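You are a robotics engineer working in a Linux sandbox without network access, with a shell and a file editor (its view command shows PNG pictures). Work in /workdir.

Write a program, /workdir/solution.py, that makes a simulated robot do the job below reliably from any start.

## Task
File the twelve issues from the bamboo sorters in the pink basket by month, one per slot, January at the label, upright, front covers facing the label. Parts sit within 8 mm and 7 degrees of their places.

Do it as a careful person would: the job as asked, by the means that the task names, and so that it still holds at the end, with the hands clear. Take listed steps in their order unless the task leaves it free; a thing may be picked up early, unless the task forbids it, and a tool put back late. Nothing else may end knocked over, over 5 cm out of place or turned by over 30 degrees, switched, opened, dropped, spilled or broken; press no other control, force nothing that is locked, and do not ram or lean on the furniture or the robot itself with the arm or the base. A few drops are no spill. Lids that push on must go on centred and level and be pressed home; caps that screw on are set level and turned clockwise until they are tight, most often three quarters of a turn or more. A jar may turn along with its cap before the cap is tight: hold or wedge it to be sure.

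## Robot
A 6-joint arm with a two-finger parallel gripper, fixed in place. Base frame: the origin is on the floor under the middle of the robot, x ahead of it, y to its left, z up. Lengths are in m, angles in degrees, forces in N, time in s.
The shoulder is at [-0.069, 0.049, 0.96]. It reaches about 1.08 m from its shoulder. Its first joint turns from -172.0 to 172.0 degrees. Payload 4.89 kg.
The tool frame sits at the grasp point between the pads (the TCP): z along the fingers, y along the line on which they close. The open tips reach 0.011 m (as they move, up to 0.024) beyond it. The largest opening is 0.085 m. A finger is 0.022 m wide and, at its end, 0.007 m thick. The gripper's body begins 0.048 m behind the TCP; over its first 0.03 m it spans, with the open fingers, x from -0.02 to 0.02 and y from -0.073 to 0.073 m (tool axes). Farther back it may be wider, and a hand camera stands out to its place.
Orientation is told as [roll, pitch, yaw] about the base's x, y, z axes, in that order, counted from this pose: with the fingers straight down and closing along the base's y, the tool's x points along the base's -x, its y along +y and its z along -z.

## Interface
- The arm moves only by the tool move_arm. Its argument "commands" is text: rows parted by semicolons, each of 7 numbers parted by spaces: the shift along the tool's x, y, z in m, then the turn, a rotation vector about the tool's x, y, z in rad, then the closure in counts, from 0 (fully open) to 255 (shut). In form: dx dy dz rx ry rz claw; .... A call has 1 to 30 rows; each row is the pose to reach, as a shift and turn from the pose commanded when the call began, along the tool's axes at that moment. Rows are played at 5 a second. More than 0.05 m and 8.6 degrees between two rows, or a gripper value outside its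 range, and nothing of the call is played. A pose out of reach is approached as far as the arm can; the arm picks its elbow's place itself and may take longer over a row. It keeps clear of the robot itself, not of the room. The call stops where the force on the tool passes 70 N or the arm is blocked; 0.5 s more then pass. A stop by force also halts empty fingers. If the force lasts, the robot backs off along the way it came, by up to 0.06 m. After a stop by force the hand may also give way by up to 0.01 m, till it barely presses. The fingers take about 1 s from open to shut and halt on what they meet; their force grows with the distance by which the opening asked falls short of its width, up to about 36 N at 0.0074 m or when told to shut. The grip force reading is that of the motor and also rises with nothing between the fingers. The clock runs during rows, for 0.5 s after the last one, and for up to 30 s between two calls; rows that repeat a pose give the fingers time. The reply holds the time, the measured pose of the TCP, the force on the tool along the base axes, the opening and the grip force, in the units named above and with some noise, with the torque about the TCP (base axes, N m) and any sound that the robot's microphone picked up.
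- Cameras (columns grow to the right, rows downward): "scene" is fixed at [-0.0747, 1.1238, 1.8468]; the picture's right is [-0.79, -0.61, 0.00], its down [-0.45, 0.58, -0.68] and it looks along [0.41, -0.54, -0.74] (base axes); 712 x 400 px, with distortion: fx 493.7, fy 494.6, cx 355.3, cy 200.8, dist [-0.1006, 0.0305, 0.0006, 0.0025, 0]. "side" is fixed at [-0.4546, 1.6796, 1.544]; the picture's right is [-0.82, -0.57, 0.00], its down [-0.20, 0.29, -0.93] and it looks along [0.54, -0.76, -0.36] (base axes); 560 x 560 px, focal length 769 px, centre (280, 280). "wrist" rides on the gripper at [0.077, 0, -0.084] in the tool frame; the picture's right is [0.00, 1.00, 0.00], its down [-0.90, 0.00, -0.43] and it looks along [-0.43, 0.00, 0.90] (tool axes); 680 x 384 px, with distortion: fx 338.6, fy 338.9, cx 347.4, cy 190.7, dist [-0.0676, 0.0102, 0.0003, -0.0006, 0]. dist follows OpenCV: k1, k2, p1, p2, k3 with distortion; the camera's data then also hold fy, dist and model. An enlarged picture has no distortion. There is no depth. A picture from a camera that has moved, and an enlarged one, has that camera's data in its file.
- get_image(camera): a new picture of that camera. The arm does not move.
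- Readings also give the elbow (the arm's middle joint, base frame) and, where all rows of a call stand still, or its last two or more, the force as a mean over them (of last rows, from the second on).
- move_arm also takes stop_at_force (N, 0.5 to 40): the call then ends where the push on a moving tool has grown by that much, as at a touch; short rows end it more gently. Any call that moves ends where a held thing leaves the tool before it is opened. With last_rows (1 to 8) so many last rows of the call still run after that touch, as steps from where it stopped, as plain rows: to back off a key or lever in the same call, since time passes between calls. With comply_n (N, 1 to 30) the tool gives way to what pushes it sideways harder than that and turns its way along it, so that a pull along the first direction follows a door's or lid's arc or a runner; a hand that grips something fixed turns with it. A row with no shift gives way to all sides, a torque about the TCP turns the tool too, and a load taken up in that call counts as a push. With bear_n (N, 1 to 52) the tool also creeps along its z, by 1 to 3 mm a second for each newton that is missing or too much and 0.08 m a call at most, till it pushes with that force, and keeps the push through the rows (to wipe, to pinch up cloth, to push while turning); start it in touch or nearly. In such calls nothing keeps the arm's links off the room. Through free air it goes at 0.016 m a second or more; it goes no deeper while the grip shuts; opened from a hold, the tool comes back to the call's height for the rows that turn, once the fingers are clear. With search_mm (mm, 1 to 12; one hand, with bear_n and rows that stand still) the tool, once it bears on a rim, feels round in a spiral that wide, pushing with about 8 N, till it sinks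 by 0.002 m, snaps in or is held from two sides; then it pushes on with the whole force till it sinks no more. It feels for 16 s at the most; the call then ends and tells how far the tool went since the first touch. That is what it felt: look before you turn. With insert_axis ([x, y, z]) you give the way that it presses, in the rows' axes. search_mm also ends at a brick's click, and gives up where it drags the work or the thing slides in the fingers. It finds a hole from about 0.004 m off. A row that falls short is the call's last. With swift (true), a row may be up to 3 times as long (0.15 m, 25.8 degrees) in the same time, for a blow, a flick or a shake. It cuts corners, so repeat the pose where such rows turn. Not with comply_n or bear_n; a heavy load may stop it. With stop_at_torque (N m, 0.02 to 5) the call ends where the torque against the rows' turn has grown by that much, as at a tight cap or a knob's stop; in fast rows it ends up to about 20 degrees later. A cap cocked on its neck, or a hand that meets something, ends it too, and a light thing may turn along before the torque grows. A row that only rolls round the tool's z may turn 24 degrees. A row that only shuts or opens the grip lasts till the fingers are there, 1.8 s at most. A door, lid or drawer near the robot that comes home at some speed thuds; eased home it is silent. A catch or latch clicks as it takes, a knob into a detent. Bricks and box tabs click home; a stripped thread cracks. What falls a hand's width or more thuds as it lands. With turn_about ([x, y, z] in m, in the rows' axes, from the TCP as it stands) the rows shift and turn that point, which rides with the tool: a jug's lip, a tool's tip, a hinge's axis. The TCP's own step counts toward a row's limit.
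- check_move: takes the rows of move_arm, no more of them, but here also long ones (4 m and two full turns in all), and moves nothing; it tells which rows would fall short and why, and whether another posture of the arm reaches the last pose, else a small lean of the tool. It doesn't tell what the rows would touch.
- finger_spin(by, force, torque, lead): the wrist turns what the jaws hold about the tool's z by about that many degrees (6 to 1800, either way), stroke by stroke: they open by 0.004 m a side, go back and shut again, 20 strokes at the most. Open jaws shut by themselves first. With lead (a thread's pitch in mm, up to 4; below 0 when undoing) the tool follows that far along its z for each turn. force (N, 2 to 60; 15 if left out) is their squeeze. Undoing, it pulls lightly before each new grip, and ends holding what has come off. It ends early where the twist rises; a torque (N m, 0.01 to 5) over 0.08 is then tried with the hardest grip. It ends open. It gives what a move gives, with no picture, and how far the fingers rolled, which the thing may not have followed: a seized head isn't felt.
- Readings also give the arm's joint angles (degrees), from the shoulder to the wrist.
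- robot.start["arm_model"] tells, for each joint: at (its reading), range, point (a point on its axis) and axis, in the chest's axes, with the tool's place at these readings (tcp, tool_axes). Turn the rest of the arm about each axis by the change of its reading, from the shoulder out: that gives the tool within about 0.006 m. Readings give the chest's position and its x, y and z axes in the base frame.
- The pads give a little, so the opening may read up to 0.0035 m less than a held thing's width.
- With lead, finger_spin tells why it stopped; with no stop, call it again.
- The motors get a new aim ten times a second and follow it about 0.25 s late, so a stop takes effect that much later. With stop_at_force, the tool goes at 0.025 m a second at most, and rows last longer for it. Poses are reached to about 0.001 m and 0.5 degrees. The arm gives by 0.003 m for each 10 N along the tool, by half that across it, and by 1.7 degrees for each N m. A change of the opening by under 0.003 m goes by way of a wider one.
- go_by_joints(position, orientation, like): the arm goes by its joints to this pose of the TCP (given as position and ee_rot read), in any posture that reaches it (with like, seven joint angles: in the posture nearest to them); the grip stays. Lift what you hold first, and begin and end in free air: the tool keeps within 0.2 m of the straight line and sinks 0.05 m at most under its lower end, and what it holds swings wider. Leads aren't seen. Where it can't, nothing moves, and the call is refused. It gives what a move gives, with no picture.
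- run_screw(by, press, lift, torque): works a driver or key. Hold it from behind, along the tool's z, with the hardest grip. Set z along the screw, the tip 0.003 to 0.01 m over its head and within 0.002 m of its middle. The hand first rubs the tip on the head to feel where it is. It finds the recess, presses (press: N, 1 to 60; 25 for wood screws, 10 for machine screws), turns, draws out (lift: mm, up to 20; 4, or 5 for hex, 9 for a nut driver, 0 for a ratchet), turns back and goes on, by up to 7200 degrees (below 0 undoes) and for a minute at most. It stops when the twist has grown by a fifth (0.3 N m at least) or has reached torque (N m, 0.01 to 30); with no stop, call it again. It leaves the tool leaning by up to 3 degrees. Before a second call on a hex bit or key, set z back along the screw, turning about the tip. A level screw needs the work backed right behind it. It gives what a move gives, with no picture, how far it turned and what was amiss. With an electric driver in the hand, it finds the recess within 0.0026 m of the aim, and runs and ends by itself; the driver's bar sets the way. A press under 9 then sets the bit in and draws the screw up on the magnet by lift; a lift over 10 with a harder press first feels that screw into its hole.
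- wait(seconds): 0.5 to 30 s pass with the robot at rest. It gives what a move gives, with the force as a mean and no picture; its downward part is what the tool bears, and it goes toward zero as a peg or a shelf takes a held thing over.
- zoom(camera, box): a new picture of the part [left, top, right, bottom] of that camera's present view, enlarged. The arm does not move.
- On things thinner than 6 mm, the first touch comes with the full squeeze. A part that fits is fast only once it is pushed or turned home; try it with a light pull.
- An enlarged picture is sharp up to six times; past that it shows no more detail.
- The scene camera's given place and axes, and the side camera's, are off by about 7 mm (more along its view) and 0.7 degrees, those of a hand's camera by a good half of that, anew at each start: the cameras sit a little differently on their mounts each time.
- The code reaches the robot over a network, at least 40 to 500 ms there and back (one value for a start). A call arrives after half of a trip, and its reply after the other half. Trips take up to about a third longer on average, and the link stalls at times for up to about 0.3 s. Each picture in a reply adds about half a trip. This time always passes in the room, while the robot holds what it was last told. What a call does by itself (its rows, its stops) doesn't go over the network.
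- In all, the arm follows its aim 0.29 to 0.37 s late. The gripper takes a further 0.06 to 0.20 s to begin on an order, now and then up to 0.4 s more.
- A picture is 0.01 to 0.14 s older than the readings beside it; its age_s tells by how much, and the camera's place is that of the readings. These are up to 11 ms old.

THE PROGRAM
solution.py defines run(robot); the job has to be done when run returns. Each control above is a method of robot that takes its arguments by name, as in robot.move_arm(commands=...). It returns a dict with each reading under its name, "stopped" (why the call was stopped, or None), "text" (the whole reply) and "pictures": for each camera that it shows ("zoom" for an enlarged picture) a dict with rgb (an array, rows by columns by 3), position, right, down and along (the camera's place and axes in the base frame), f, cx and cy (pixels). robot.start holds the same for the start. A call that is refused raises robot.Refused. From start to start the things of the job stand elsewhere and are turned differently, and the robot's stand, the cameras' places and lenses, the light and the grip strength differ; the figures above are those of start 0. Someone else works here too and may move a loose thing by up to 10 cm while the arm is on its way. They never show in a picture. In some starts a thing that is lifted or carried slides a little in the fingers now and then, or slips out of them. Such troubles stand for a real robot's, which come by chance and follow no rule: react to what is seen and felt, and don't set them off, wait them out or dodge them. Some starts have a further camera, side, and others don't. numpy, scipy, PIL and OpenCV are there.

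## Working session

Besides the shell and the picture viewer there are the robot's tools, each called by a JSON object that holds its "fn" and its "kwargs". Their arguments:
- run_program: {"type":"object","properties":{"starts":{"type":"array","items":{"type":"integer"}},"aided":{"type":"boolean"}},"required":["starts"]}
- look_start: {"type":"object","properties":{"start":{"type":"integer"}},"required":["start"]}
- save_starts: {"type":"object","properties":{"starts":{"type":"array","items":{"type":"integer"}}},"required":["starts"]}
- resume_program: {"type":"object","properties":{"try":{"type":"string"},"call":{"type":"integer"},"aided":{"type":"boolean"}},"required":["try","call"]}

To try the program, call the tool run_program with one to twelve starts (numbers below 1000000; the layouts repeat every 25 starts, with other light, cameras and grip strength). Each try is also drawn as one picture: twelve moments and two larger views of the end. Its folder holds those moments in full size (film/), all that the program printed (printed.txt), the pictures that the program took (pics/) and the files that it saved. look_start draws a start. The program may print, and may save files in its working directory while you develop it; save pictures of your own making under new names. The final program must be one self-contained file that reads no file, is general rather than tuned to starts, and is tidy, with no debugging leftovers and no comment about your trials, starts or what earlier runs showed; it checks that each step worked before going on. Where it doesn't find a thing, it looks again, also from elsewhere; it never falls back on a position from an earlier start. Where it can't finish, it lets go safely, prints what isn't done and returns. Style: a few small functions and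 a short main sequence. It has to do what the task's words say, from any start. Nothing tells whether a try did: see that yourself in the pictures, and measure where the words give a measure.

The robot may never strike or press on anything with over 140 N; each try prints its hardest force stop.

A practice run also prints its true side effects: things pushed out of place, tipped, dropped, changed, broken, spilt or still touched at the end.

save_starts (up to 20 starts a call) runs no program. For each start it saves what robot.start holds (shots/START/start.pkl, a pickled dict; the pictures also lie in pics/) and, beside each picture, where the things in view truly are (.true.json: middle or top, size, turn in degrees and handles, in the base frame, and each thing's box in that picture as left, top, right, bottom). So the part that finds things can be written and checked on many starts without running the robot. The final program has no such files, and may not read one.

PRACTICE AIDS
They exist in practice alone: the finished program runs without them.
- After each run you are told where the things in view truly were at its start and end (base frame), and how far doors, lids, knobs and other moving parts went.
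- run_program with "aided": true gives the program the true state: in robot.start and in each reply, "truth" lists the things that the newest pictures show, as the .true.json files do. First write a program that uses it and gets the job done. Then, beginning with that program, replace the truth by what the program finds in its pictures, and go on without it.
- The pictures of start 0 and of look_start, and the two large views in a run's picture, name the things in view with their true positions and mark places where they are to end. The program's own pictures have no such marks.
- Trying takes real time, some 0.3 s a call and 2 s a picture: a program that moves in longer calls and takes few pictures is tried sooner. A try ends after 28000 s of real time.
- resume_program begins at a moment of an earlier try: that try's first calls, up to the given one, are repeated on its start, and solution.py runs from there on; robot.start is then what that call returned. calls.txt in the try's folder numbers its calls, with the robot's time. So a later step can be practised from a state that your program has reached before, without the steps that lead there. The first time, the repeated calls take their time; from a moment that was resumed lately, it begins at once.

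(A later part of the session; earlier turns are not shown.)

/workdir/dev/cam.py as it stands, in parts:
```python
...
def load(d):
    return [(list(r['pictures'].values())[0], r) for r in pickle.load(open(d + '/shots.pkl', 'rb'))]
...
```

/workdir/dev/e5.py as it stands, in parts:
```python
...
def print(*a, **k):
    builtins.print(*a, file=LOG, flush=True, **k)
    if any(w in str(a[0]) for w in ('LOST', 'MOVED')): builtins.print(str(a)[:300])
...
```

View /workdir/view/a.png

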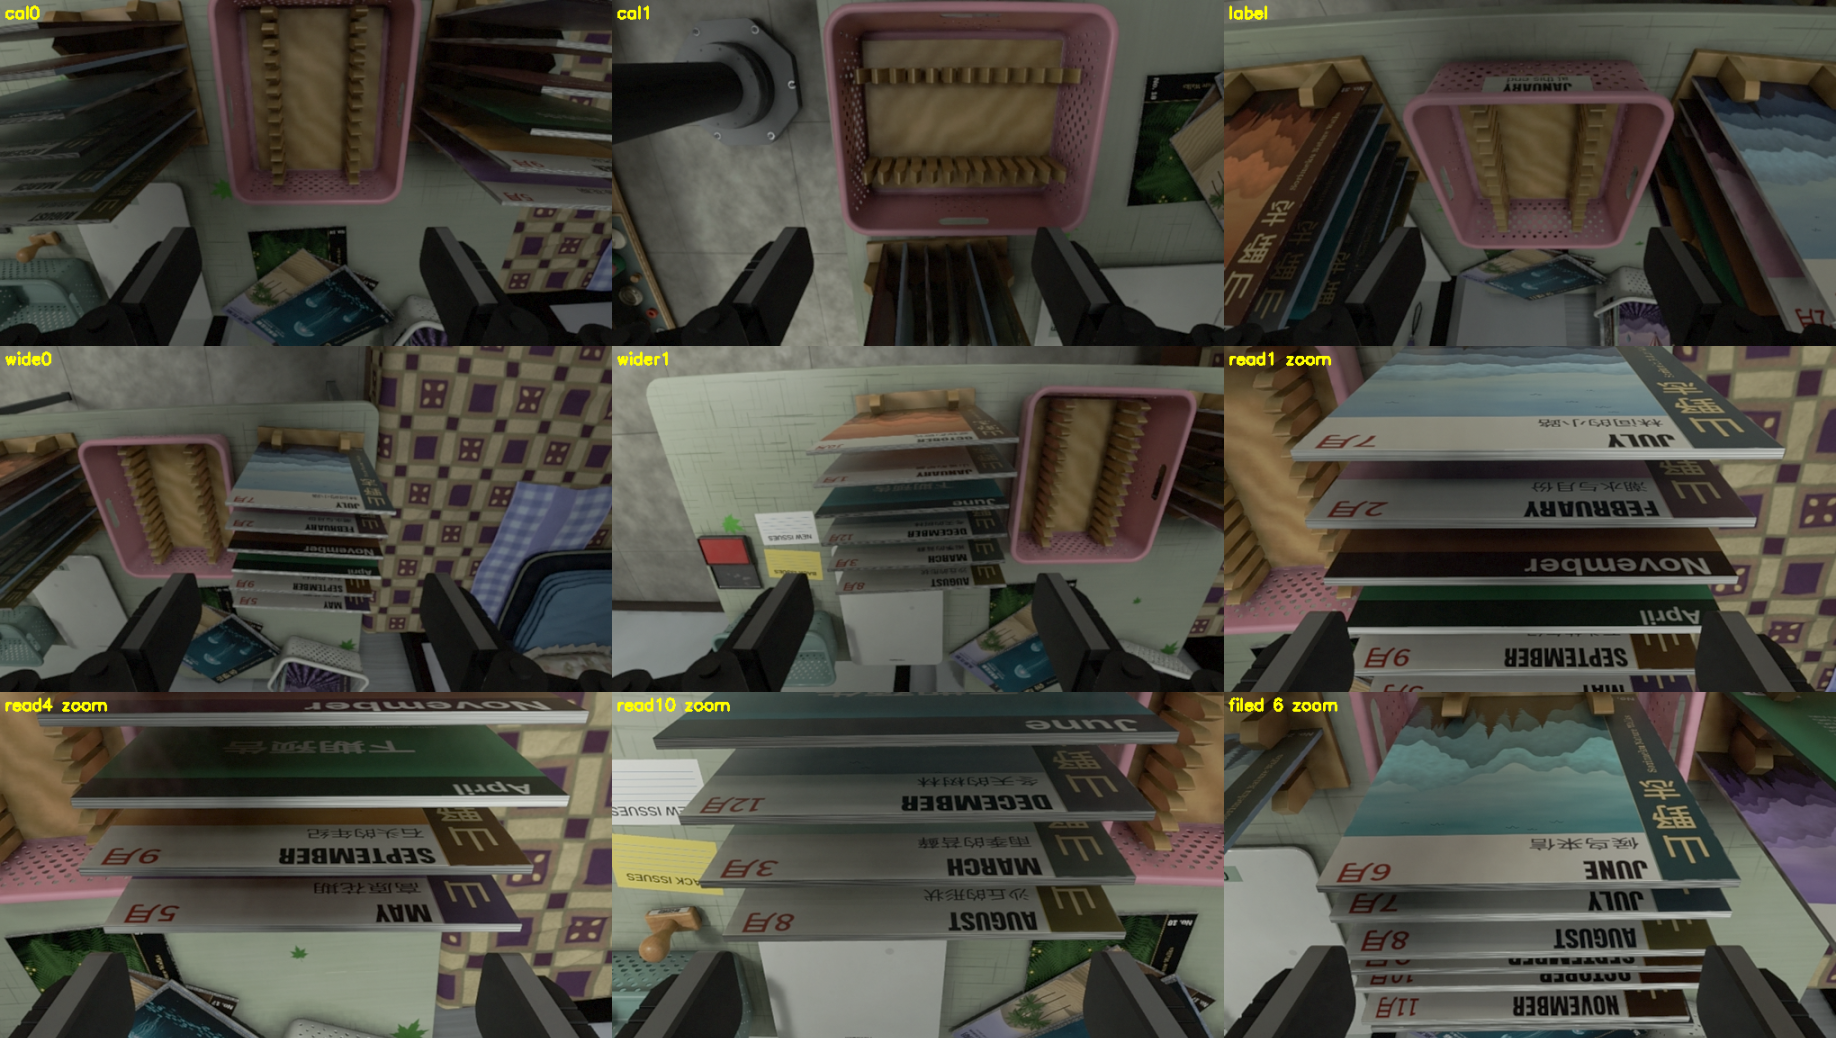

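```bash
cd /workdir; cat > dev/vis.py <<'E'
import cv2
import numpy as np
from scipy.optimize import least_squares
from scipy.spatial.transform import Rotation

UP = np.array([0.0, 0.0, 1.0])
RIM_HALF, RIM_CORNER, RIM_LIP = np.array([0.1355, 0.1565]), 0.030, 0.006


def heading(yaw):
    return np.array([np.cos(np.radians(yaw)), np.sin(np.radians(yaw)), 0.0])


def unit(vectors):
    return vectors / np.linalg.norm(vectors, axis=-1, keepdims=True)


class View:
    def __init__(self, picture, mount=np.zeros(6)):
        self.picture, self.mount = picture, mount
        self.eye = np.array(picture['position'])
        red, green, blue = np.moveaxis(picture['rgb'].astype(np.float32), 2, 0)
        self.grey = np.log(green + blue + 12)
        self.chroma = red + blue - 2 * green
        share = cv2.blur(self.chroma, (3, 3)) / cv2.blur(red + green + blue + 20, (3, 3))
        self.pink = np.clip((share - 0.04) / 0.06, 0, 1)

    def project(self, points):
        pic = self.picture
        axes = np.array([pic['right'], pic['down'], pic['along']])
        local = (points - self.eye) @ (Rotation.from_rotvec(self.mount[3:]).as_matrix() @ axes).T + self.mount[:3]
        x, y = (np.clip(local[..., k] / np.maximum(local[..., 2], 1e-3), -1.6, 1.6) for k in (0, 1))
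        k1, k2, p1, p2, k3 = pic.get('dist', np.zeros(5))
        r = x * x + y * y
        gain = 1 + r * (k1 + r * (k2 + r * k3))
        x, y = x * gain + 2 * p1 * x * y + p2 * (r + 2 * x * x), y * gain + 2 * p2 * x * y + p1 * (r + 2 * y * y)
        return np.stack([pic['f'] * x + pic['cx'], pic.get('fy', pic['f']) * y + pic['cy']], -1)

    def sample(self, image, points):
        pixels = self.project(points).astype(np.float32).reshape(-1, points.shape[-2], 2)
        return cv2.remap(image, pixels, None, cv2.INTER_LINEAR, borderMode=cv2.BORDER_REPLICATE).reshape(points.shape[:-1])


def rim_outline():
    flat = RIM_HALF - RIM_CORNER
    points, normals = [], []
    for quarter, sign in enumerate([(1, 1), (-1, 1), (-1, -1), (1, -1)]):
        for angle in np.arange(0, 90, 15) + 90 * quarter:
            points.append(flat * sign); normals.append(heading(angle)[:2])
        along, out = heading(180 + 90 * quarter)[:2], heading(90 + 90 * quarter)[:2]
        for step in np.arange(0, 2 * abs(flat @ along), 0.007):
            points.append(flat * sign + step * along); normals.append(out)
    return np.array(points) + (RIM_CORNER - RIM_LIP) * np.array(normals), np.array(normals)


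def rim_contour(basket, eye):
    points, normals = rim_outline()
    axes = np.array([heading(basket[3]), heading(basket[3] + 90)])
    core, out = basket[:3] + points @ axes - RIM_LIP * UP, normals @ axes
    ray = unit(core - eye)
    along = np.cross(UP, out)
    aside = unit(np.cross(ray, along))
    return core + RIM_LIP * aside, aside, along, (ray * out).sum(1) > 0.15 * ray[:, 2]


def rim_marks(view, basket, reach):
    points, aside, along, free = rim_contour(basket, view.eye)
    offsets = np.arange(-reach - 0.004, reach + 0.004, 0.0005)
    grid = points[:, None] + offsets[:, None] * aside[:, None]
    chroma, pink = (np.mean([view.sample(image, grid + shift * along[:, None]) for shift in (-0.002, 0, 0.002)], 0)
                    for image in (view.chroma, view.pink))
    fall = -np.gradient(cv2.GaussianBlur(chroma, (0, 1), 2), axis=1)[:, 8:-8]
    fall *= pink[:, :-16] - pink[:, 16:] > 0.5
    best = np.argmax(fall, 1)
    marks = view.project(points + offsets[best + 8, None] * aside)
    normals = unit(view.project(points + 0.001 * along) - view.project(points)) @ [[0, 1], [-1, 0]]
    height, width = view.pink.shape
    inside = np.all((marks > 5) & (marks < (width - 6, height - 6)), 1)
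    good = np.flatnonzero(free & inside & (fall.max(1) > 0))
    return good, marks[good], normals[good]


def fit_basket(views, basket, calibrate=False):
    def errors(x):
        out = []
        for view, (good, marks, normals) in zip(views, found):
            if calibrate:
                view.mount = x[4:]
            pose = x[:4] if calibrate else np.array([x[0], x[1], basket[2], x[3]])
            out.append(((view.project(rim_contour(pose, view.eye)[0][good]) - marks) * normals).sum(1))
        return np.concatenate(out + [x[4:] / ([0.003] * 3 + [0.006] * 3)]) if calibrate else np.concatenate(out)
    x = np.r_[basket, views[0].mount] if calibrate else np.array(basket)
    for reach in (0.014, 0.006, 0.003):
        found = [rim_marks(view, x[:4], reach) for view in views]
        fit = least_squares(errors, x, loss='cauchy', f_scale=0.7, x_scale=([0.002] * 3 + [1] + [0.002] * 6)[:len(x)])
        x = fit.x
    return x, fit.fun, found


def rough_basket(view, centre, span, yaws, step=0.004):
    axis = np.arange(-span - 0.18, span + 0.18, step)
    local = np.abs(np.stack(np.meshgrid(*[np.arange(-44, 45) * step] * 2), -1)) - RIM_HALF + RIM_CORNER
    beyond = np.linalg.norm(np.maximum(local, 0), axis=-1) - RIM_CORNER
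    ring = (-np.sign(beyond) * (np.abs(beyond) < 0.012)).astype(np.float32)
    results = []
    for yaw in yaws:
        grid = centre + axis[None, :, None] * heading(yaw) + axis[:, None, None] * heading(yaw + 90)
        _, score, _, (col, row) = cv2.minMaxLoc(cv2.matchTemplate(view.sample(view.pink, grid), ring, cv2.TM_CCORR))
        results.append((score / (ring > 0).sum(), *grid[row + 44, col + 44], yaw))
    return max(results)
E
cat > dev/t1.py <<'E'
import sys,glob,time,pickle; sys.path.insert(0,'dev')
from cam import load
from vis import *
np.set_printoptions(precision=1,suppress=True,linewidth=200)
M={}
for d in sorted(glob.glob('runs/008*')):
    S=load(d); D={r.get('tag'):p for p,r in S}; st=S[0][1]
    b=[t for t in st['truth'] if t['name']=='slotted basket'][0]; T=np.array([*b['centre'][:2],0.818,b['yaw']])
    sc=np.array([1000,1000,1000,1])
    t=time.time()
    r=rough_basket(View(st['pictures']['scene']),np.array([0.3,0.3,0.818]),0.8,np.arange(-90,90,5))
    r2=rough_basket(View(D['cal1']),np.array(r[1:4]),0.12,r[4]+np.arange(-20,21,2))
    V=[View(D[k]) for k in ('cal0','cal1','cal2')]
    x,res,found=fit_basket(V,np.array(r2[1:]),True)
    M[d]=x
    print(d[-7:],'%.2f'%r[0],(r[1:]-T)*sc,'%.2f'%r2[0],(r2[1:]-T)*sc,(x[:4]-T)*sc,x[4:7]*1000,np.degrees(x[7:]).round(2)*10,[len(f[0]) for f in found],'mad %.2f'%np.median(abs(res)),(abs(res)>1.5).sum(),'%.1fs'%(time.time()-t))
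pickle.dump(M,open('dev/mounts.pkl','wb'))
E
python3 dev/t1.py
```

```text
start10 0.44 [-7.5 -6.4  0.  -3. ] 0.75 [-0.4  3.3  0.   1. ] [-1.5  0.6 -0.5  0.3] [1.6 0.8 1.4] [-2.  -0.8  2.1] [118, 137, 155] mad 0.04 26 5.1s
start11 0.45 [-1.7  1.7  0.   2. ] 0.59 [-1.7  1.7  0.   0. ] [-0.3 -0.2 -1.7 -0.2] [ 0.7 -2.7 -5.4] [ 0.3 -1.5  5.3] [116, 113, 112] mad 0.04 16 4.9s
start25 0.41 [ 22.4 -22.2   0.   -3. ] 0.62 [0.8 1.8 0.  1. ] [ 0.4 -1.7 -4.6  0. ] [0.  2.4 1. ] [2.1 2.1 1.2] [118, 156, 129] mad 0.05 22 4.4s
start26 0.46 [-1. 22.  0.  3.] 0.59 [-2.2  5.1  0.  -1. ] [-0.9 -0.4 -4.9 -0. ] [ -0.4  -2.6 -14.1] [3.4 1.5 2.6] [113, 110, 109] mad 0.05 11 4.5s
start27 0.44 [28.7 -1.9  0.   1. ] 0.74 [0.4 3.8 0.  1. ] [1.1 0.5 2.7 0.1] [-0.8 -0.2 -2.5] [-1.3  1.2 -1.9] [119, 118, 127] mad 0.03 22 4.3s
start28 0.44 [-2.4  0.2  0.   1. ] 0.62 [3.3 0.2 0.  1. ] [ 1.2 -0.1  3.2  0.2] [ 1.5 -0.7 -3.6] [ 0.1  1.  -0.6] [117, 112, 115] mad 0.07 15 4.4s
start29 0.41 [-10.4 -14.9   0.    1. ] 0.78 [0.9 2.1 0.  1. ] [-0.3 -0.3  0.4  0.3] [0.1 1.1 0.3] [3.3 0.7 2.2] [118, 121, 113] mad 0.11 15 4.0s
start30 0.41 [ 4.5 38.9  0.   0. ] 0.71 [1.6 5.1 0.  0. ] [-1.1 -0.3 -0.8 -0.5] [ 6.  -2.2  0.4] [-2.1 -0.7 -5.1] [116, 121, 128] mad 0.06 24 4.1s
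start33 0.35 [-9.8 17.8  0.  -2. ] 0.46 [-7. -2.  0. -2.] [ 0.5 -0.1 -7.1 -0.6] [-0.9  2.4  0.1] [ 5.9  2.1 -0.9] [108, 114, 108] mad 0.12 16 5.2s
_start6 0.38 [ 19.5 -14.    0.   -2. ] 0.42 [-11.2  -3.9   0.    0. ] [-0.9 -0.5 -4.4  0.4] [ 0.7 -1.9 -0.6] [ 1.1 -4.6 -2.8] [118, 113, 114] mad 0.06 25 4.1s
_start7 0.37 [ 0.8 11.4  0.  -1. ] 0.51 [1.2 0.1 0.  1. ] [ 1.1 -1.3  1.8 -0.3] [-0.4 -2.1 -5.2] [-0.6  3.4  0.9] [110, 100, 108] mad 0.07 18 5.6s
_start9 0.37 [-13.    1.8   0.    2. ] 0.48 [-1.7  1.4  0.   0. ] [ 0.8  0.2  0.4 -0.3] [-5.3  0.1  1.2] [6.6 4.9 0.3] [96, 114, 99] mad 0.07 29 4.6s
```

```bash
cd /workdir; ls; ls dev runs; cat dev/e3.py; cat dev/e5.py
```

```text
dev
pics
runs
shots
solution.py
start0
view
dev:
base.py
cam.py
e1.py
e2.py
e3.py
e4.py
e5.py
m1.py
m2.py
mounts.pkl
sheet.py
t1.py
v.py
vis.py

runs:
002_start1
003_start0
004_start0
005_start7
006_start4
007_start0
007_start1
007_start2
007_start3
007_start5
007_start8
008_start10
008_start11
008_start25
008_start26
008_start27
008_start28
008_start29
008_start30
008_start33
008_start6
008_start7
008_start9
import numpy as np, cv2, pickle
from scipy.spatial.transform import Rotation as Rot

UP = np.array([0.0, 0.0, 1.0])
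DOWN = np.diag([-1.0, 1.0, -1.0])
SHOULDER = np.array([0.06, 0.0, 0.96])
HEIGHT, PITCH = 0.275, 0.021
DEPTH = 0.004

def turn(axis, degrees):
    return Rot.from_rotvec(np.asarray(axis, float) * np.radians(degrees)).as_matrix()

def heading(yaw):
    return np.array([np.cos(np.radians(yaw)), np.sin(np.radians(yaw)), 0.0])

def stretch(p, R):
    w = p - 0.242 * R[:, 2] - SHOULDER
    q = np.degrees(np.arctan2(w[1], w[0]) - np.arcsin(0.134 / np.hypot(w[0], w[1])))
    side = heading(q + 90)
    link = np.cross(R[:, 2], side)
    return np.linalg.norm(w - 0.134 * side - 0.1 * link / np.linalg.norm(link))

def pose(pivot, yaw, above=0.0, tilt=0.0, limit=0.809):
    axis = np.cross(pivot - SHOULDER, UP); axis /= np.linalg.norm(axis)
    for lean in np.arange(0, 45, 0.2):
        L = turn(axis, lean)
        p, R = pivot + L @ UP * above, L @ turn(UP, yaw) @ DOWN @ turn([0, 1, 0], tilt)
        if stretch(p, R) < limit:
            break
    return p, R

class Arm:
    def __init__(s, robot):
        s.r = robot; s.last = robot.start; s.claw = 0; s.sync()
    def sync(s):
        s.p = np.array(s.last['position']); s.R = Rot.from_euler('xyz', s.last['ee_rot'], degrees=True).as_matrix() @ DOWN
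    def go(s, way, claw=None, step=0.045, spin=8.0, tag='', **kw):
        if claw is not None: s.claw = claw
        rows = []; p0, R0 = s.p, s.R
        for p, R in way:
            rv = Rot.from_matrix(R0.T @ R).as_rotvec()
            n = max(1, int(np.ceil(max(np.linalg.norm(p - p0) / step, np.degrees(np.linalg.norm(rv)) / spin))))
            rows += [(p0 + (p - p0) * k / n, R0 @ Rot.from_rotvec(rv * k / n).as_matrix()) for k in range(1, n + 1)]
            p0, R0 = p, R
        while rows:
            part, rows = rows[:30], rows[30:]
            txt = '; '.join(' '.join('%.5f' % v for v in [*(s.R.T @ (p - s.p)), *Rot.from_matrix(s.R.T @ R).as_rotvec()]) + ' %d' % s.claw for p, R in part)
            s.last = s.r.move_arm(commands=txt, **kw)
            if s.last['stopped']:
                print('  STOP', tag, s.last['stopped'], '| aim', part[-1][0].round(4), 'at', s.last['position'], s.last['contact_force'], s.last['wrist_torque'], s.last['finger_gap'])
                s.sync()
                return False
            s.p, s.R = part[-1]
        e = np.array(s.last['position']) - s.p
        extra = [l for l in s.last['text'].split('\n') if not l.startswith(('time', 'position', 'ee_rot', 'contact', 'wrist_t', 'finger_gap', 'grip_f', 'joint', 'elbow', 'chest'))]
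        print(' ', tag, s.last['time'], 'at', s.p.round(4), 'err', (e * 1000).round(1), s.last['ee_rot'], 'elbow', s.last['joint angles'][3], 'F', s.last['contact_force'], 'T', s.last['wrist_torque'], s.last['finger_gap'], s.last['grip_force'], extra or '')
        return True
    def stay(s, n, **kw):
        return s.go([(s.p, s.R)] * n, **kw)

def line(a, b, ya, yb, above, step=0.02):
    n = max(1, int(np.ceil(max(np.linalg.norm(b - a) / step, abs(yb - ya) / 7.5))))
    return [pose(a + (b - a) * k / n, ya + (yb - ya) * k / n, above) for k in range(1, n + 1)]

def at(p, z):
    return np.array([p[0], p[1], z])

SHOTS = []
def snap(robot, cam='wrist', tag=''):
    r = robot.get_image(camera=cam)
    r['tag'] = tag
    SHOTS.append(r)
    return r

def basket_of(truth):
    b = [t for t in truth if t['name'] == 'slotted basket'][0]
    return np.array(b['centre']), b['yaw']

def shift(a, c, yaw, d):
    rim = at(c - heading(yaw + 90) * 0.151, 0.818)
    a.go([pose(at(a.p, 1.1), yaw), pose(at(rim, 1.1), yaw), pose(rim + UP * 0.05, yaw)], claw=150, tag='over rim')
    a.go([pose(rim + UP * 0.002, yaw)], stop_at_force=6, tag='rim')
    a.stay(1, claw=255, tag='grip')
    a.go([pose(rim + UP * 0.002 + d, yaw)], step=0.008, tag='shift')
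    a.stay(2, claw=150, tag='open')
    a.go([pose(at(a.p, 1.1), yaw)], tag='up')

def run(robot):
    try:
        job(robot)
    finally:
        pickle.dump(SHOTS, open('shots.pkl', 'wb'))

def job(robot):
    a = Arm(robot)
    T = robot.start['truth']
    c, yaw = basket_of(T)
    mags = [t for t in T if t['name'] == 'monthly issue']
    months = [7, 2, 11, 4, 9, 5, 10, 1, 6, 12, 3, 8]
    a.go([(at(a.p, 1.12), a.R)])
    a.go([pose(at(c, 1.12), yaw)])
    ty = yaw
    far = np.linalg.norm((c + heading(yaw + 90) * 0.1155 - SHOULDER)[:2])
    pulled = max(0, far - 0.855)
    if pulled > 0.005:
        shift(a, c, yaw, -heading(yaw + 90) * pulled)
    above = HEIGHT - DEPTH
    for month in range(12, 0, -1):
        m = mags[months.index(month)]
        T = snap(robot, 'scene')['truth']
        near = [t for t in T if t['name'] == 'monthly issue']
        m2 = min(near, key=lambda t: np.linalg.norm(np.subtract(t['centre'], m['centre'])))
        print('MONTH', month, m['centre'], m['yaw'], 'now', m2['centre'], m2['yaw'], 'basket', [(t['centre'], t['yaw']) for t in T if t['name'] == 'slotted basket'])
        try:
            c, yaw = basket_of(T)
        except IndexError:
            pass
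        u = heading(yaw + 90)
        flip = m['yaw'] > 45
        my = m['yaw'] - 180 * flip
        g = my + 180 * flip
        foot = at(m['centre'], 0.732); top = at(foot, 1.007) + heading(my + 90) * 0.002
        a.go(line(at(a.p, 1.06), at(top - 0.035 * heading(g), 1.055), ty, g, 0, 0.045), claw=190, tag='over')
        snap(robot, tag='pre %d' % month)
        a.go([pose(at(top, 1.045), g)], tag='over2')
        a.go(line(at(top, 1.045), top - UP * DEPTH, g, g, 0, 0.01), stop_at_force=5, tag='down')
        a.stay(1, claw=255, tag='grip')
        slot = at(c + u * (month - 6.5) * PITCH, 0.732)
        front = slot - u * 0.04
        ok = a.go(line(foot, at(foot, 0.81), g, g, above, 0.01) + line(at(foot, 0.81), at(foot, 1.05), g, g, above), tag='lift')
        ok = ok and a.stay(10, tag='weigh')
        ok = ok and a.go(line(at(foot, 1.05), at(front, 1.05), g, yaw, above, 0.03), tag='carry')
        ok = ok and a.go(line(at(front, 1.05), at(front, 0.86), yaw, yaw, above) + line(at(front, 0.86), at(slot, 0.83), yaw, yaw, above), tag='lower')
        if not ok:
            snap(robot, 'scene'); snap(robot)
            print('LOST', SHOTS[-2]['truth'])
            return
        a.stay(10, tag='weigh')
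        snap(robot, tag='hold %d' % month)
        a.go(line(at(slot, 0.83), at(slot, 0.728), yaw, yaw, above, 0.005), stop_at_force=5, tag='insert')
        a.stay(3, tag='seated')
        a.stay(2, claw=222, tag='open')
        a.go(line(a.p, at(a.p, 1.06), yaw, yaw, 0), step=0.015, tag='up')
        snap(robot, tag='placed %d' % month)
        ty = yaw
        if pulled > 0.005 and far - (13 - month) * PITCH < 0.855:
            shift(a, c, yaw, u * pulled); pulled = 0
    T = snap(robot, 'scene')['truth']
    c, yaw = basket_of(T)
    for t in T:
        d = np.array(t['centre']) - c
        print(t['name'], 'slot %.2f v %.1f' % (d @ heading(yaw + 90) / PITCH + 6.5, 1000 * d @ heading(yaw)), t['centre'][2], t['yaw'] - yaw, t['tilt'])
import numpy as np, cv2, pickle, builtins
LOG = open('log.txt', 'w')
def print(*a, **k):
    builtins.print(*a, file=LOG, flush=True, **k)
    if any(w in str(a[0]) for w in ('LOST', 'MOVED')): builtins.print(str(a)[:300])
from scipy.spatial.transform import Rotation as Rot

UP = np.array([0.0, 0.0, 1.0])
DOWN = np.diag([-1.0, 1.0, -1.0])
SHOULDER = np.array([0.06, 0.0, 0.96])
HEIGHT, PITCH = 0.275, 0.021
DEPTH = 0.004
VERBOSE = False
BACKS = False

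def turn(axis, degrees):
    return Rot.from_rotvec(np.asarray(axis, float) * np.radians(degrees)).as_matrix()

def heading(yaw):
    return np.array([np.cos(np.radians(yaw)), np.sin(np.radians(yaw)), 0.0])

def stretch(p, R):
    w = p - 0.242 * R[:, 2] - SHOULDER
    q = np.degrees(np.arctan2(w[1], w[0]) - np.arcsin(0.134 / np.hypot(w[0], w[1])))
    side = heading(q + 90)
    link = np.cross(R[:, 2], side)
    return np.linalg.norm(w - 0.134 * side - 0.1 * link / np.linalg.norm(link))

def pose(pivot, yaw, above=0.0, tilt=0.0, limit=0.809):
    axis = np.cross(pivot - SHOULDER, UP); axis /= np.linalg.norm(axis)
    for lean in np.arange(0, 45, 0.2):
        L = turn(axis, lean)
        p, R = pivot + L @ UP * above, L @ turn(UP, yaw) @ DOWN @ turn([0, 1, 0], tilt)
        if stretch(p, R) < limit:
            break
    return p, R

class Arm:
    def __init__(s, robot):
        s.r = robot; s.last = robot.start; s.claw = 0; s.sync()
    def sync(s):
        s.p = np.array(s.last['position']); s.R = Rot.from_euler('xyz', s.last['ee_rot'], degrees=True).as_matrix() @ DOWN
    def go(s, way, claw=None, step=0.045, spin=8.0, tag='', **kw):
        if claw is not None: s.claw = claw
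        rows = []; p0, R0 = s.p, s.R
        for p, R in way:
            rv = Rot.from_matrix(R0.T @ R).as_rotvec()
            n = max(1, int(np.ceil(max(np.linalg.norm(p - p0) / step, np.degrees(np.linalg.norm(rv)) / spin))))
            rows += [(p0 + (p - p0) * k / n, R0 @ Rot.from_rotvec(rv * k / n).as_matrix()) for k in range(1, n + 1)]
            p0, R0 = p, R
        while rows:
            part, rows = rows[:30], rows[30:]
            txt = '; '.join(' '.join('%.5f' % v for v in [*(s.R.T @ (p - s.p)), *Rot.from_matrix(s.R.T @ R).as_rotvec()]) + ' %d' % s.claw for p, R in part)
            s.last = s.r.move_arm(commands=txt, **kw)
            if s.last['stopped']:
                print('  STOP', tag, s.last['stopped'], '| aim', part[-1][0].round(4), 'at', s.last['position'], s.last['contact_force'], s.last['wrist_torque'], s.last['finger_gap'])
                s.sync()
                return False
            s.p, s.R = part[-1]
        e = np.array(s.last['position']) - s.p
        extra = [l for l in s.last['text'].split('\n') if not l.startswith(('time', 'position', 'ee_rot', 'contact', 'wrist_t', 'finger_gap', 'grip_f', 'joint', 'elbow', 'chest'))]
        VERBOSE and print(' ', tag, s.last['time'], 'at', s.p.round(4), 'err', (e * 1000).round(1), s.last['ee_rot'], 'elbow', s.last['joint angles'][3], 'F', s.last['contact_force'], 'T', s.last['wrist_torque'], s.last['finger_gap'], s.last['grip_force'], extra or '')
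        return True
    def stay(s, n, **kw):
        return s.go([(s.p, s.R)] * n, **kw)

def line(a, b, ya, yb, above, step=0.02):
    n = max(1, int(np.ceil(max(np.linalg.norm(b - a) / step, abs(yb - ya) / 7.5))))
    return [pose(a + (b - a) * k / n, ya + (yb - ya) * k / n, above) for k in range(1, n + 1)]

def at(p, z):
    return np.array([p[0], p[1], z])

SHOTS = []
def snap(robot, cam='wrist', tag=''):
    r = robot.get_image(camera=cam)
    r['tag'] = tag
    SHOTS.append(r)
    return r

def basket_of(truth):
    b = [t for t in truth if t['name'] == 'slotted basket'][0]
    return np.array(b['centre']), b['yaw']

def shift(a, c, yaw, d):
    rim = at(c - heading(yaw + 90) * 0.151, 0.818)
    a.go([pose(at(a.p, 1.1), yaw), pose(at(rim, 1.1), yaw), pose(rim + UP * 0.05, yaw)], claw=150, tag='over rim')
    a.go([pose(rim + UP * 0.002, yaw)], stop_at_force=6, tag='rim')
    a.stay(1, claw=255, tag='grip')
    a.go([pose(rim + UP * 0.002 + d, yaw)], step=0.008, tag='shift')
    a.stay(2, claw=150, tag='open')
    a.go([pose(at(a.p, 1.1), yaw)], tag='up')

def run(robot):
    try:
        job(robot)
    finally:
        pickle.dump(SHOTS, open('shots.pkl', 'wb'))


def issues(T):
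    return [t for t in T if t['name'] == 'monthly issue']

CAM = np.array([0.077, 0, -0.084])
def view(a, eye, yaw, tilt, tag, zoom=None, k=2):
    p, R = pose(eye, yaw, 0, tilt, 9)
    axis = np.cross(eye - SHOULDER, UP); axis /= np.linalg.norm(axis)
    for lean in np.arange(0, 45, 0.5):
        R2 = turn(axis, lean) @ R
        if stretch(eye - R2 @ CAM, R2) < 0.805: break
    a.go([(eye - R2 @ CAM, R2)] * 3, claw=0)
    r = snap(a.r, tag=tag); r['pose'] = a.last['position'], a.last['ee_rot']
    if zoom is not None:
        pic = r['pictures']['wrist']
        d = zoom - pic['position']
        x = pic['f'] * (d @ pic['right']) / (d @ pic['along']) + pic['cx']
        y = pic['f'] * (d @ pic['down']) / (d @ pic['along']) + pic['cy']
        w, h = 340 / k, 192 / k
        x = np.clip(x, w, 680 - w); y = np.clip(y, h, 384 - h)
        r = a.r.zoom(camera='wrist', box=[int(x - w), int(y - h), int(x + w), int(y + h)]); r['tag'] = tag + ' zoom'; SHOTS.append(r)

def survey(a, c, yaw, mags):
    u, v = heading(yaw + 90), heading(yaw)
    view(a, at(c - 0.1 * u, 1.24), yaw + 90, 0, 'cal0')
    view(a, at(c - 0.05 * u - 0.08 * v, 1.16), yaw, 5, 'cal1')
    view(a, at(c - 0.33 * u, 1.05), yaw + 90, -25, 'label')
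    view(a, at(c - 0.05 * u + 0.08 * v, 1.16), yaw + 180, 5, 'cal2')
    for k, side in enumerate((-1, 1)):
        view(a, at(c - 0.30 * u + side * 0.29 * v, 1.33), yaw + 90, -5, 'wide%d' % k)
        view(a, at(c - 0.17 * u + side * 0.29 * v, 1.30), yaw + 90, 0, 'wider%d' % k)
        for j in (1, 4):
            m = mags[6 * k + j]; my = m['yaw'] % 180 - 180
            top = at(m['centre'], 1.0)
            view(a, top - 0.125 * heading(my + 90) + 0.19 * UP, my + 90, -8, 'read%d' % (6 * k + j), top, 1.6)
    a.go([(at(a.p, 1.15), a.R), pose(at(c, 1.12), yaw)])

def job(robot):
    a = Arm(robot)
    T = robot.start['truth']
    c, yaw = basket_of(T)
    mags = issues(T)
    print('n', len(mags), [m['yaw'] for m in mags])
    months = [7, 2, 11, 4, 9, 5, 10, 1, 6, 12, 3, 8]
    SHOTS.append(dict(robot.start, tag='start'))
    a.go([(at(a.p, 1.15), a.R)])
    survey(a, c, yaw, mags)
    T = snap(robot, 'scene', 'first')['truth']
    c2, yaw = basket_of(T); print('basket moved', c2 - c); c = c2
    print('moved', [(np.subtract(m['centre'], n['centre']) * 1000).round()[:2].tolist() for m, n in zip(issues(T), mags)])
    ty = yaw
    far = np.linalg.norm((c + heading(yaw + 90) * 0.1155 - SHOULDER)[:2])
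    pulled = max(0, far - 0.855)
    if pulled > 0.02:
        shift(a, c, yaw, -heading(yaw + 90) * pulled); c = c - heading(yaw + 90) * pulled
    above = HEIGHT - DEPTH
    for month in range(12, 0, -1):
        m = mags[months.index(month)]
        u = heading(yaw + 90)
        flip = m['yaw'] > 45
        my = m['yaw'] - 180 * flip
        g = my + 180 * flip
        foot = at(m['centre'], 0.732); top = at(foot, 1.007) + heading(my + 90) * 0.002
        a.go(line(a.p, at(a.p, 1.06), ty, ty, 0) + line(at(a.p, 1.06), at(top - 0.035 * heading(g), 1.055), ty, g, 0, 0.045), claw=222, tag='over')
        T = snap(robot, tag='pre %d' % month)['truth']
        m2 = min(issues(T), key=lambda t: np.linalg.norm(np.subtract(t['centre'], m['centre'])))
        print('MONTH', month, a.last['time'], m['centre'], m['yaw'], 'moved', (np.subtract(m2['centre'], m['centre']) * 1000).round(), m2['yaw'] - m['yaw'])
        if np.linalg.norm(np.subtract(m2['centre'], m['centre'])) > 0.005:
            print('MOVED', snap(robot, 'scene')['truth']); return
        a.go([pose(at(top, 1.045), g)] * 2 + line(at(top, 1.045), top - UP * DEPTH, g, g, 0, 0.01), claw=190, tag='down')
        a.stay(1, claw=255, tag='grip')
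        slot = at(c + u * (month - 6.5) * PITCH, 0.732)
        front = slot - u * 0.04
        ok = a.go(line(foot, at(foot, 0.81), g, g, above, 0.02) + line(at(foot, 0.81), at(foot, 1.05), g, g, above, 0.03) + line(at(foot, 1.05), at(front, 1.05), g, yaw, above, 0.04) + line(at(front, 1.05), at(front, 0.86), yaw, yaw, above, 0.04) + line(at(front, 0.86), at(slot, 0.83), yaw, yaw, above), tag='carry')
        if not ok:
            robot.wait(seconds=1)
            snap(robot, 'scene'); snap(robot, tag='lost')
            print('LOST', [t for t in issues(SHOTS[-2]['truth']) if t['tilt'] > 2 or abs(t['centre'][2] - 0.868) > 0.005])
            return
        T = snap(robot, tag='hold %d' % month)['truth']
        h = max(issues(T), key=lambda t: t['centre'][2])
        Rm = Rot.from_euler('xyz', a.last['ee_rot'], degrees=True).as_matrix() @ DOWN
        print('   in hand', (Rm.T @ (np.array(h['centre']) - a.last['position']) * 1000).round(1), h['yaw'], h['tilt'], h['foot_top_z'], a.last['ee_rot'], a.last['finger_gap'], a.last['grip_force'])
        try:
            c2, yaw2 = basket_of(T)
            if np.linalg.norm(c2 - c) > 0.004: print('   BASKET MOVED', c2 - c, yaw2 - yaw)
            c, yaw = c2, yaw2
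        except IndexError:
            pass
        u = heading(yaw + 90)
        slot = at(c + u * (month - 6.5) * PITCH, 0.732)
        a.go([pose(at(slot, 0.83), yaw, above)] + line(at(slot, 0.83), at(slot, 0.81), yaw, yaw, above, 0.01))
        a.go(line(at(slot, 0.81), at(slot, 0.729), yaw, yaw, above, 0.005), stop_at_force=8, tag='insert')
        a.stay(1, claw=222, tag='open')
        ty = yaw
        if month in (12, 9, 6, 3, 1) or BACKS:
            a.go([pose(at(a.p, 1.05), yaw)]); ty = yaw + 90
            view(a, at(slot, 1.18) - 0.15 * u, ty, -12, 'filed %d' % month, at(slot, 0.99), 1.6)
        if pulled > 0.02 and far - (13 - month) * PITCH < 0.855:
            shift(a, c, yaw, u * pulled); c = c + u * pulled; pulled = 0
    a.go([pose(at(a.p, 1.1), yaw)])
    T = snap(robot, 'scene')['truth']
    c, yaw = basket_of(T)
    for t in issues(T):
        d = np.array(t['centre']) - c
        print('slot %.2f v %.1f' % (d @ heading(yaw + 90) / PITCH + 6.5, 1000 * d @ heading(yaw)), t['centre'][2], t['yaw'] - yaw, t['tilt'], end=' | ')
```

```bash
cd /workdir; cat dev/vis.py; cat dev/cam.py; cat dev/t1.py; cat dev/v.py; cat dev/sheet.py
```

```text
import cv2
import numpy as np
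from scipy.optimize import least_squares
from scipy.spatial.transform import Rotation

UP = np.array([0.0, 0.0, 1.0])
RIM_HALF, RIM_CORNER, RIM_LIP = np.array([0.1355, 0.1565]), 0.030, 0.006


def heading(yaw):
    return np.array([np.cos(np.radians(yaw)), np.sin(np.radians(yaw)), 0.0])


def unit(vectors):
    return vectors / np.linalg.norm(vectors, axis=-1, keepdims=True)


class View:
    def __init__(self, picture, mount=np.zeros(6)):
        self.picture, self.mount = picture, mount
        self.eye = np.array(picture['position'])
        red, green, blue = np.moveaxis(picture['rgb'].astype(np.float32), 2, 0)
        self.grey = np.log(green + blue + 12)
        self.chroma = red + blue - 2 * green
        share = cv2.blur(self.chroma, (3, 3)) / cv2.blur(red + green + blue + 20, (3, 3))
        self.pink = np.clip((share - 0.04) / 0.06, 0, 1)

    def project(self, points):
        pic = self.picture
        axes = np.array([pic['right'], pic['down'], pic['along']])
        local = (points - self.eye) @ (Rotation.from_rotvec(self.mount[3:]).as_matrix() @ axes).T + self.mount[:3]
        x, y = (np.clip(local[..., k] / np.maximum(local[..., 2], 1e-3), -1.6, 1.6) for k in (0, 1))
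        k1, k2, p1, p2, k3 = pic.get('dist', np.zeros(5))
        r = x * x + y * y
        gain = 1 + r * (k1 + r * (k2 + r * k3))
        x, y = x * gain + 2 * p1 * x * y + p2 * (r + 2 * x * x), y * gain + 2 * p2 * x * y + p1 * (r + 2 * y * y)
        return np.stack([pic['f'] * x + pic['cx'], pic.get('fy', pic['f']) * y + pic['cy']], -1)

    def sample(self, image, points):
        pixels = self.project(points).astype(np.float32).reshape(-1, points.shape[-2], 2)
        return cv2.remap(image, pixels, None, cv2.INTER_LINEAR, borderMode=cv2.BORDER_REPLICATE).reshape(points.shape[:-1])


def rim_outline():
    flat = RIM_HALF - RIM_CORNER
    points, normals = [], []
    for quarter, sign in enumerate([(1, 1), (-1, 1), (-1, -1), (1, -1)]):
        for angle in np.arange(0, 90, 15) + 90 * quarter:
            points.append(flat * sign); normals.append(heading(angle)[:2])
        along, out = heading(180 + 90 * quarter)[:2], heading(90 + 90 * quarter)[:2]
        for step in np.arange(0, 2 * abs(flat @ along), 0.007):
            points.append(flat * sign + step * along); normals.append(out)
    return np.array(points) + (RIM_CORNER - RIM_LIP) * np.array(normals), np.array(normals)


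def rim_contour(basket, eye):
    points, normals = rim_outline()
    axes = np.array([heading(basket[3]), heading(basket[3] + 90)])
    core, out = basket[:3] + points @ axes - RIM_LIP * UP, normals @ axes
    ray = unit(core - eye)
    along = np.cross(UP, out)
    aside = unit(np.cross(ray, along))
    return core + RIM_LIP * aside, aside, along, (ray * out).sum(1) > 0.15 * ray[:, 2]


def rim_marks(view, basket, reach):
    points, aside, along, free = rim_contour(basket, view.eye)
    offsets = np.arange(-reach - 0.004, reach + 0.004, 0.0005)
    grid = points[:, None] + offsets[:, None] * aside[:, None]
    chroma, pink = (np.mean([view.sample(image, grid + shift * along[:, None]) for shift in (-0.002, 0, 0.002)], 0)
                    for image in (view.chroma, view.pink))
    fall = -np.gradient(cv2.GaussianBlur(chroma, (0, 1), 2), axis=1)[:, 8:-8]
    fall *= pink[:, :-16] - pink[:, 16:] > 0.5
    best = np.argmax(fall, 1)
    marks = view.project(points + offsets[best + 8, None] * aside)
    normals = unit(view.project(points + 0.001 * along) - view.project(points)) @ [[0, 1], [-1, 0]]
    height, width = view.pink.shape
    inside = np.all((marks > 5) & (marks < (width - 6, height - 6)), 1)
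    good = np.flatnonzero(free & inside & (fall.max(1) > 0))
    return good, marks[good], normals[good]


def fit_basket(views, basket, calibrate=False):
    def errors(x):
        out = []
        for view, (good, marks, normals) in zip(views, found):
            if calibrate:
                view.mount = x[4:]
            pose = x[:4] if calibrate else np.array([x[0], x[1], basket[2], x[3]])
            out.append(((view.project(rim_contour(pose, view.eye)[0][good]) - marks) * normals).sum(1))
        return np.concatenate(out + [x[4:] / ([0.003] * 3 + [0.006] * 3)]) if calibrate else np.concatenate(out)
    x = np.r_[basket, views[0].mount] if calibrate else np.array(basket)
    for reach in (0.014, 0.006, 0.003):
        found = [rim_marks(view, x[:4], reach) for view in views]
        fit = least_squares(errors, x, loss='cauchy', f_scale=0.7, x_scale=([0.002] * 3 + [1] + [0.002] * 6)[:len(x)])
        x = fit.x
    return x, fit.fun, found


def rough_basket(view, centre, span, yaws, step=0.004):
    axis = np.arange(-span - 0.18, span + 0.18, step)
    local = np.abs(np.stack(np.meshgrid(*[np.arange(-44, 45) * step] * 2), -1)) - RIM_HALF + RIM_CORNER
    beyond = np.linalg.norm(np.maximum(local, 0), axis=-1) - RIM_CORNER
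    ring = (-np.sign(beyond) * (np.abs(beyond) < 0.012)).astype(np.float32)
    results = []
    for yaw in yaws:
        grid = centre + axis[None, :, None] * heading(yaw) + axis[:, None, None] * heading(yaw + 90)
        _, score, _, (col, row) = cv2.minMaxLoc(cv2.matchTemplate(view.sample(view.pink, grid), ring, cv2.TM_CCORR))
        results.append((score / (ring > 0).sum(), *grid[row + 44, col + 44], yaw))
    return max(results)
import numpy as np, cv2, pickle
from scipy.spatial.transform import Rotation as Rot
DOWN = np.diag([-1.0, 1.0, -1.0])
def tool_axes(ee_rot):
    return Rot.from_euler('xyz', ee_rot, degrees=True).as_matrix() @ DOWN
def project(pic, P):
    d = np.asarray(P, float) - pic['position']
    z = d @ pic['along']; x = d @ pic['right'] / z; y = d @ pic['down'] / z
    if 'dist' in pic:
        k1, k2, p1, p2, k3 = pic['dist']; r = x * x + y * y
        g = 1 + r * (k1 + r * (k2 + r * k3))
        x, y = x * g + 2 * p1 * x * y + p2 * (r + 2 * x * x), y * g + p1 * (r + 2 * y * y) + 2 * p2 * x * y
    return np.stack([pic['f'] * x + pic['cx'], pic.get('fy', pic['f']) * y + pic['cy']], -1)
def warp(pic, o, ex, ey, xs, ys):
    P = np.asarray(o) + xs[None, :, None] * np.asarray(ex) + ys[:, None, None] * np.asarray(ey)
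    q = project(pic, P).astype(np.float32)
    return cv2.remap(pic['rgb'], q[..., 0], q[..., 1], cv2.INTER_CUBIC)
def load(d):
    return [(list(r['pictures'].values())[0], r) for r in pickle.load(open(d + '/shots.pkl', 'rb'))]
def save(f, rgb, gamma=1):
    cv2.imwrite(f, (255 * (np.clip(rgb, 0, 255) / 255.) ** gamma).astype(np.uint8)[..., ::-1] if rgb.ndim == 3 else np.clip(rgb,0,255).astype(np.uint8))
def grid(im, xs, ys, step):
    im = im.copy()
    for x in np.arange(np.ceil(xs.min() / step), np.floor(xs.max() / step) + 1) * step:
        i = int(np.argmin(abs(xs - x))); im[::4, i] = (0, 255, 255); cv2.putText(im, '%d' % round(x * 1000), (i + 2, 12), 0, 0.4, (255, 255, 0))
    for y in np.arange(np.ceil(ys.min() / step), np.floor(ys.max() / step) + 1) * step:
        i = int(np.argmin(abs(ys - y))); im[i, ::4] = (0, 255, 255); cv2.putText(im, '%d' % round(y * 1000), (2, i - 2), 0, 0.4, (255, 255, 0))
    return im
import sys,glob,time,pickle; sys.path.insert(0,'dev')
from cam import load
from vis import *
np.set_printoptions(precision=1,suppress=True,linewidth=200)
M={}
for d in sorted(glob.glob('runs/008*')):
    S=load(d); D={r.get('tag'):p for p,r in S}; st=S[0][1]
    b=[t for t in st['truth'] if t['name']=='slotted basket'][0]; T=np.array([*b['centre'][:2],0.818,b['yaw']])
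    sc=np.array([1000,1000,1000,1])
    t=time.time()
    r=rough_basket(View(st['pictures']['scene']),np.array([0.3,0.3,0.818]),0.8,np.arange(-90,90,5))
    r2=rough_basket(View(D['cal1']),np.array(r[1:4]),0.12,r[4]+np.arange(-20,21,2))
    V=[View(D[k]) for k in ('cal0','cal1','cal2')]
    x,res,found=fit_basket(V,np.array(r2[1:]),True)
    M[d]=x
    print(d[-7:],'%.2f'%r[0],(r[1:]-T)*sc,'%.2f'%r2[0],(r2[1:]-T)*sc,(x[:4]-T)*sc,x[4:7]*1000,np.degrees(x[7:]).round(2)*10,[len(f[0]) for f in found],'mad %.2f'%np.median(abs(res)),(abs(res)>1.5).sum(),'%.1fs'%(time.time()-t))
pickle.dump(M,open('dev/mounts.pkl','wb'))
import sys; sys.path.insert(0,'dev')
from cam import *
from sheet import sheet
S=load(sys.argv[1]); tags=sys.argv[2].split(',')
ims=[]
for t in tags:
    for p,r in S:
        if r.get('tag')==t:
            im=np.ascontiguousarray((255*(p['rgb']/255.)**0.7).astype(np.uint8)[...,::-1]); cv2.putText(im,t,(5,20),0,0.6,(0,255,255),2); ims.append(im)
sheet(ims,'view/a.png',3,float(sys.argv[3]) if len(sys.argv)>3 else 1)
import sys, cv2, numpy as np
def sheet(files, out, cols=3, scale=1.0):
    ims=[]
    for f in files:
        im=cv2.imread(f) if isinstance(f,str) else f
        if scale!=1: im=cv2.resize(im,None,fx=scale,fy=scale,interpolation=cv2.INTER_AREA if scale<1 else cv2.INTER_CUBIC)
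        ims.append(im)
    h=max(i.shape[0] for i in ims); w=max(i.shape[1] for i in ims)
    rows=(len(ims)+cols-1)//cols
    S=np.zeros((h*rows,w*cols,3),np.uint8)
    for k,i in enumerate(ims):
        S[k//cols*h:k//cols*h+i.shape[0],k%cols*w:k%cols*w+i.shape[1]]=i
    cv2.imwrite(out,S)
if __name__=='__main__':
    sheet(sys.argv[4:],sys.argv[1],int(sys.argv[2]),float(sys.argv[3]))
```

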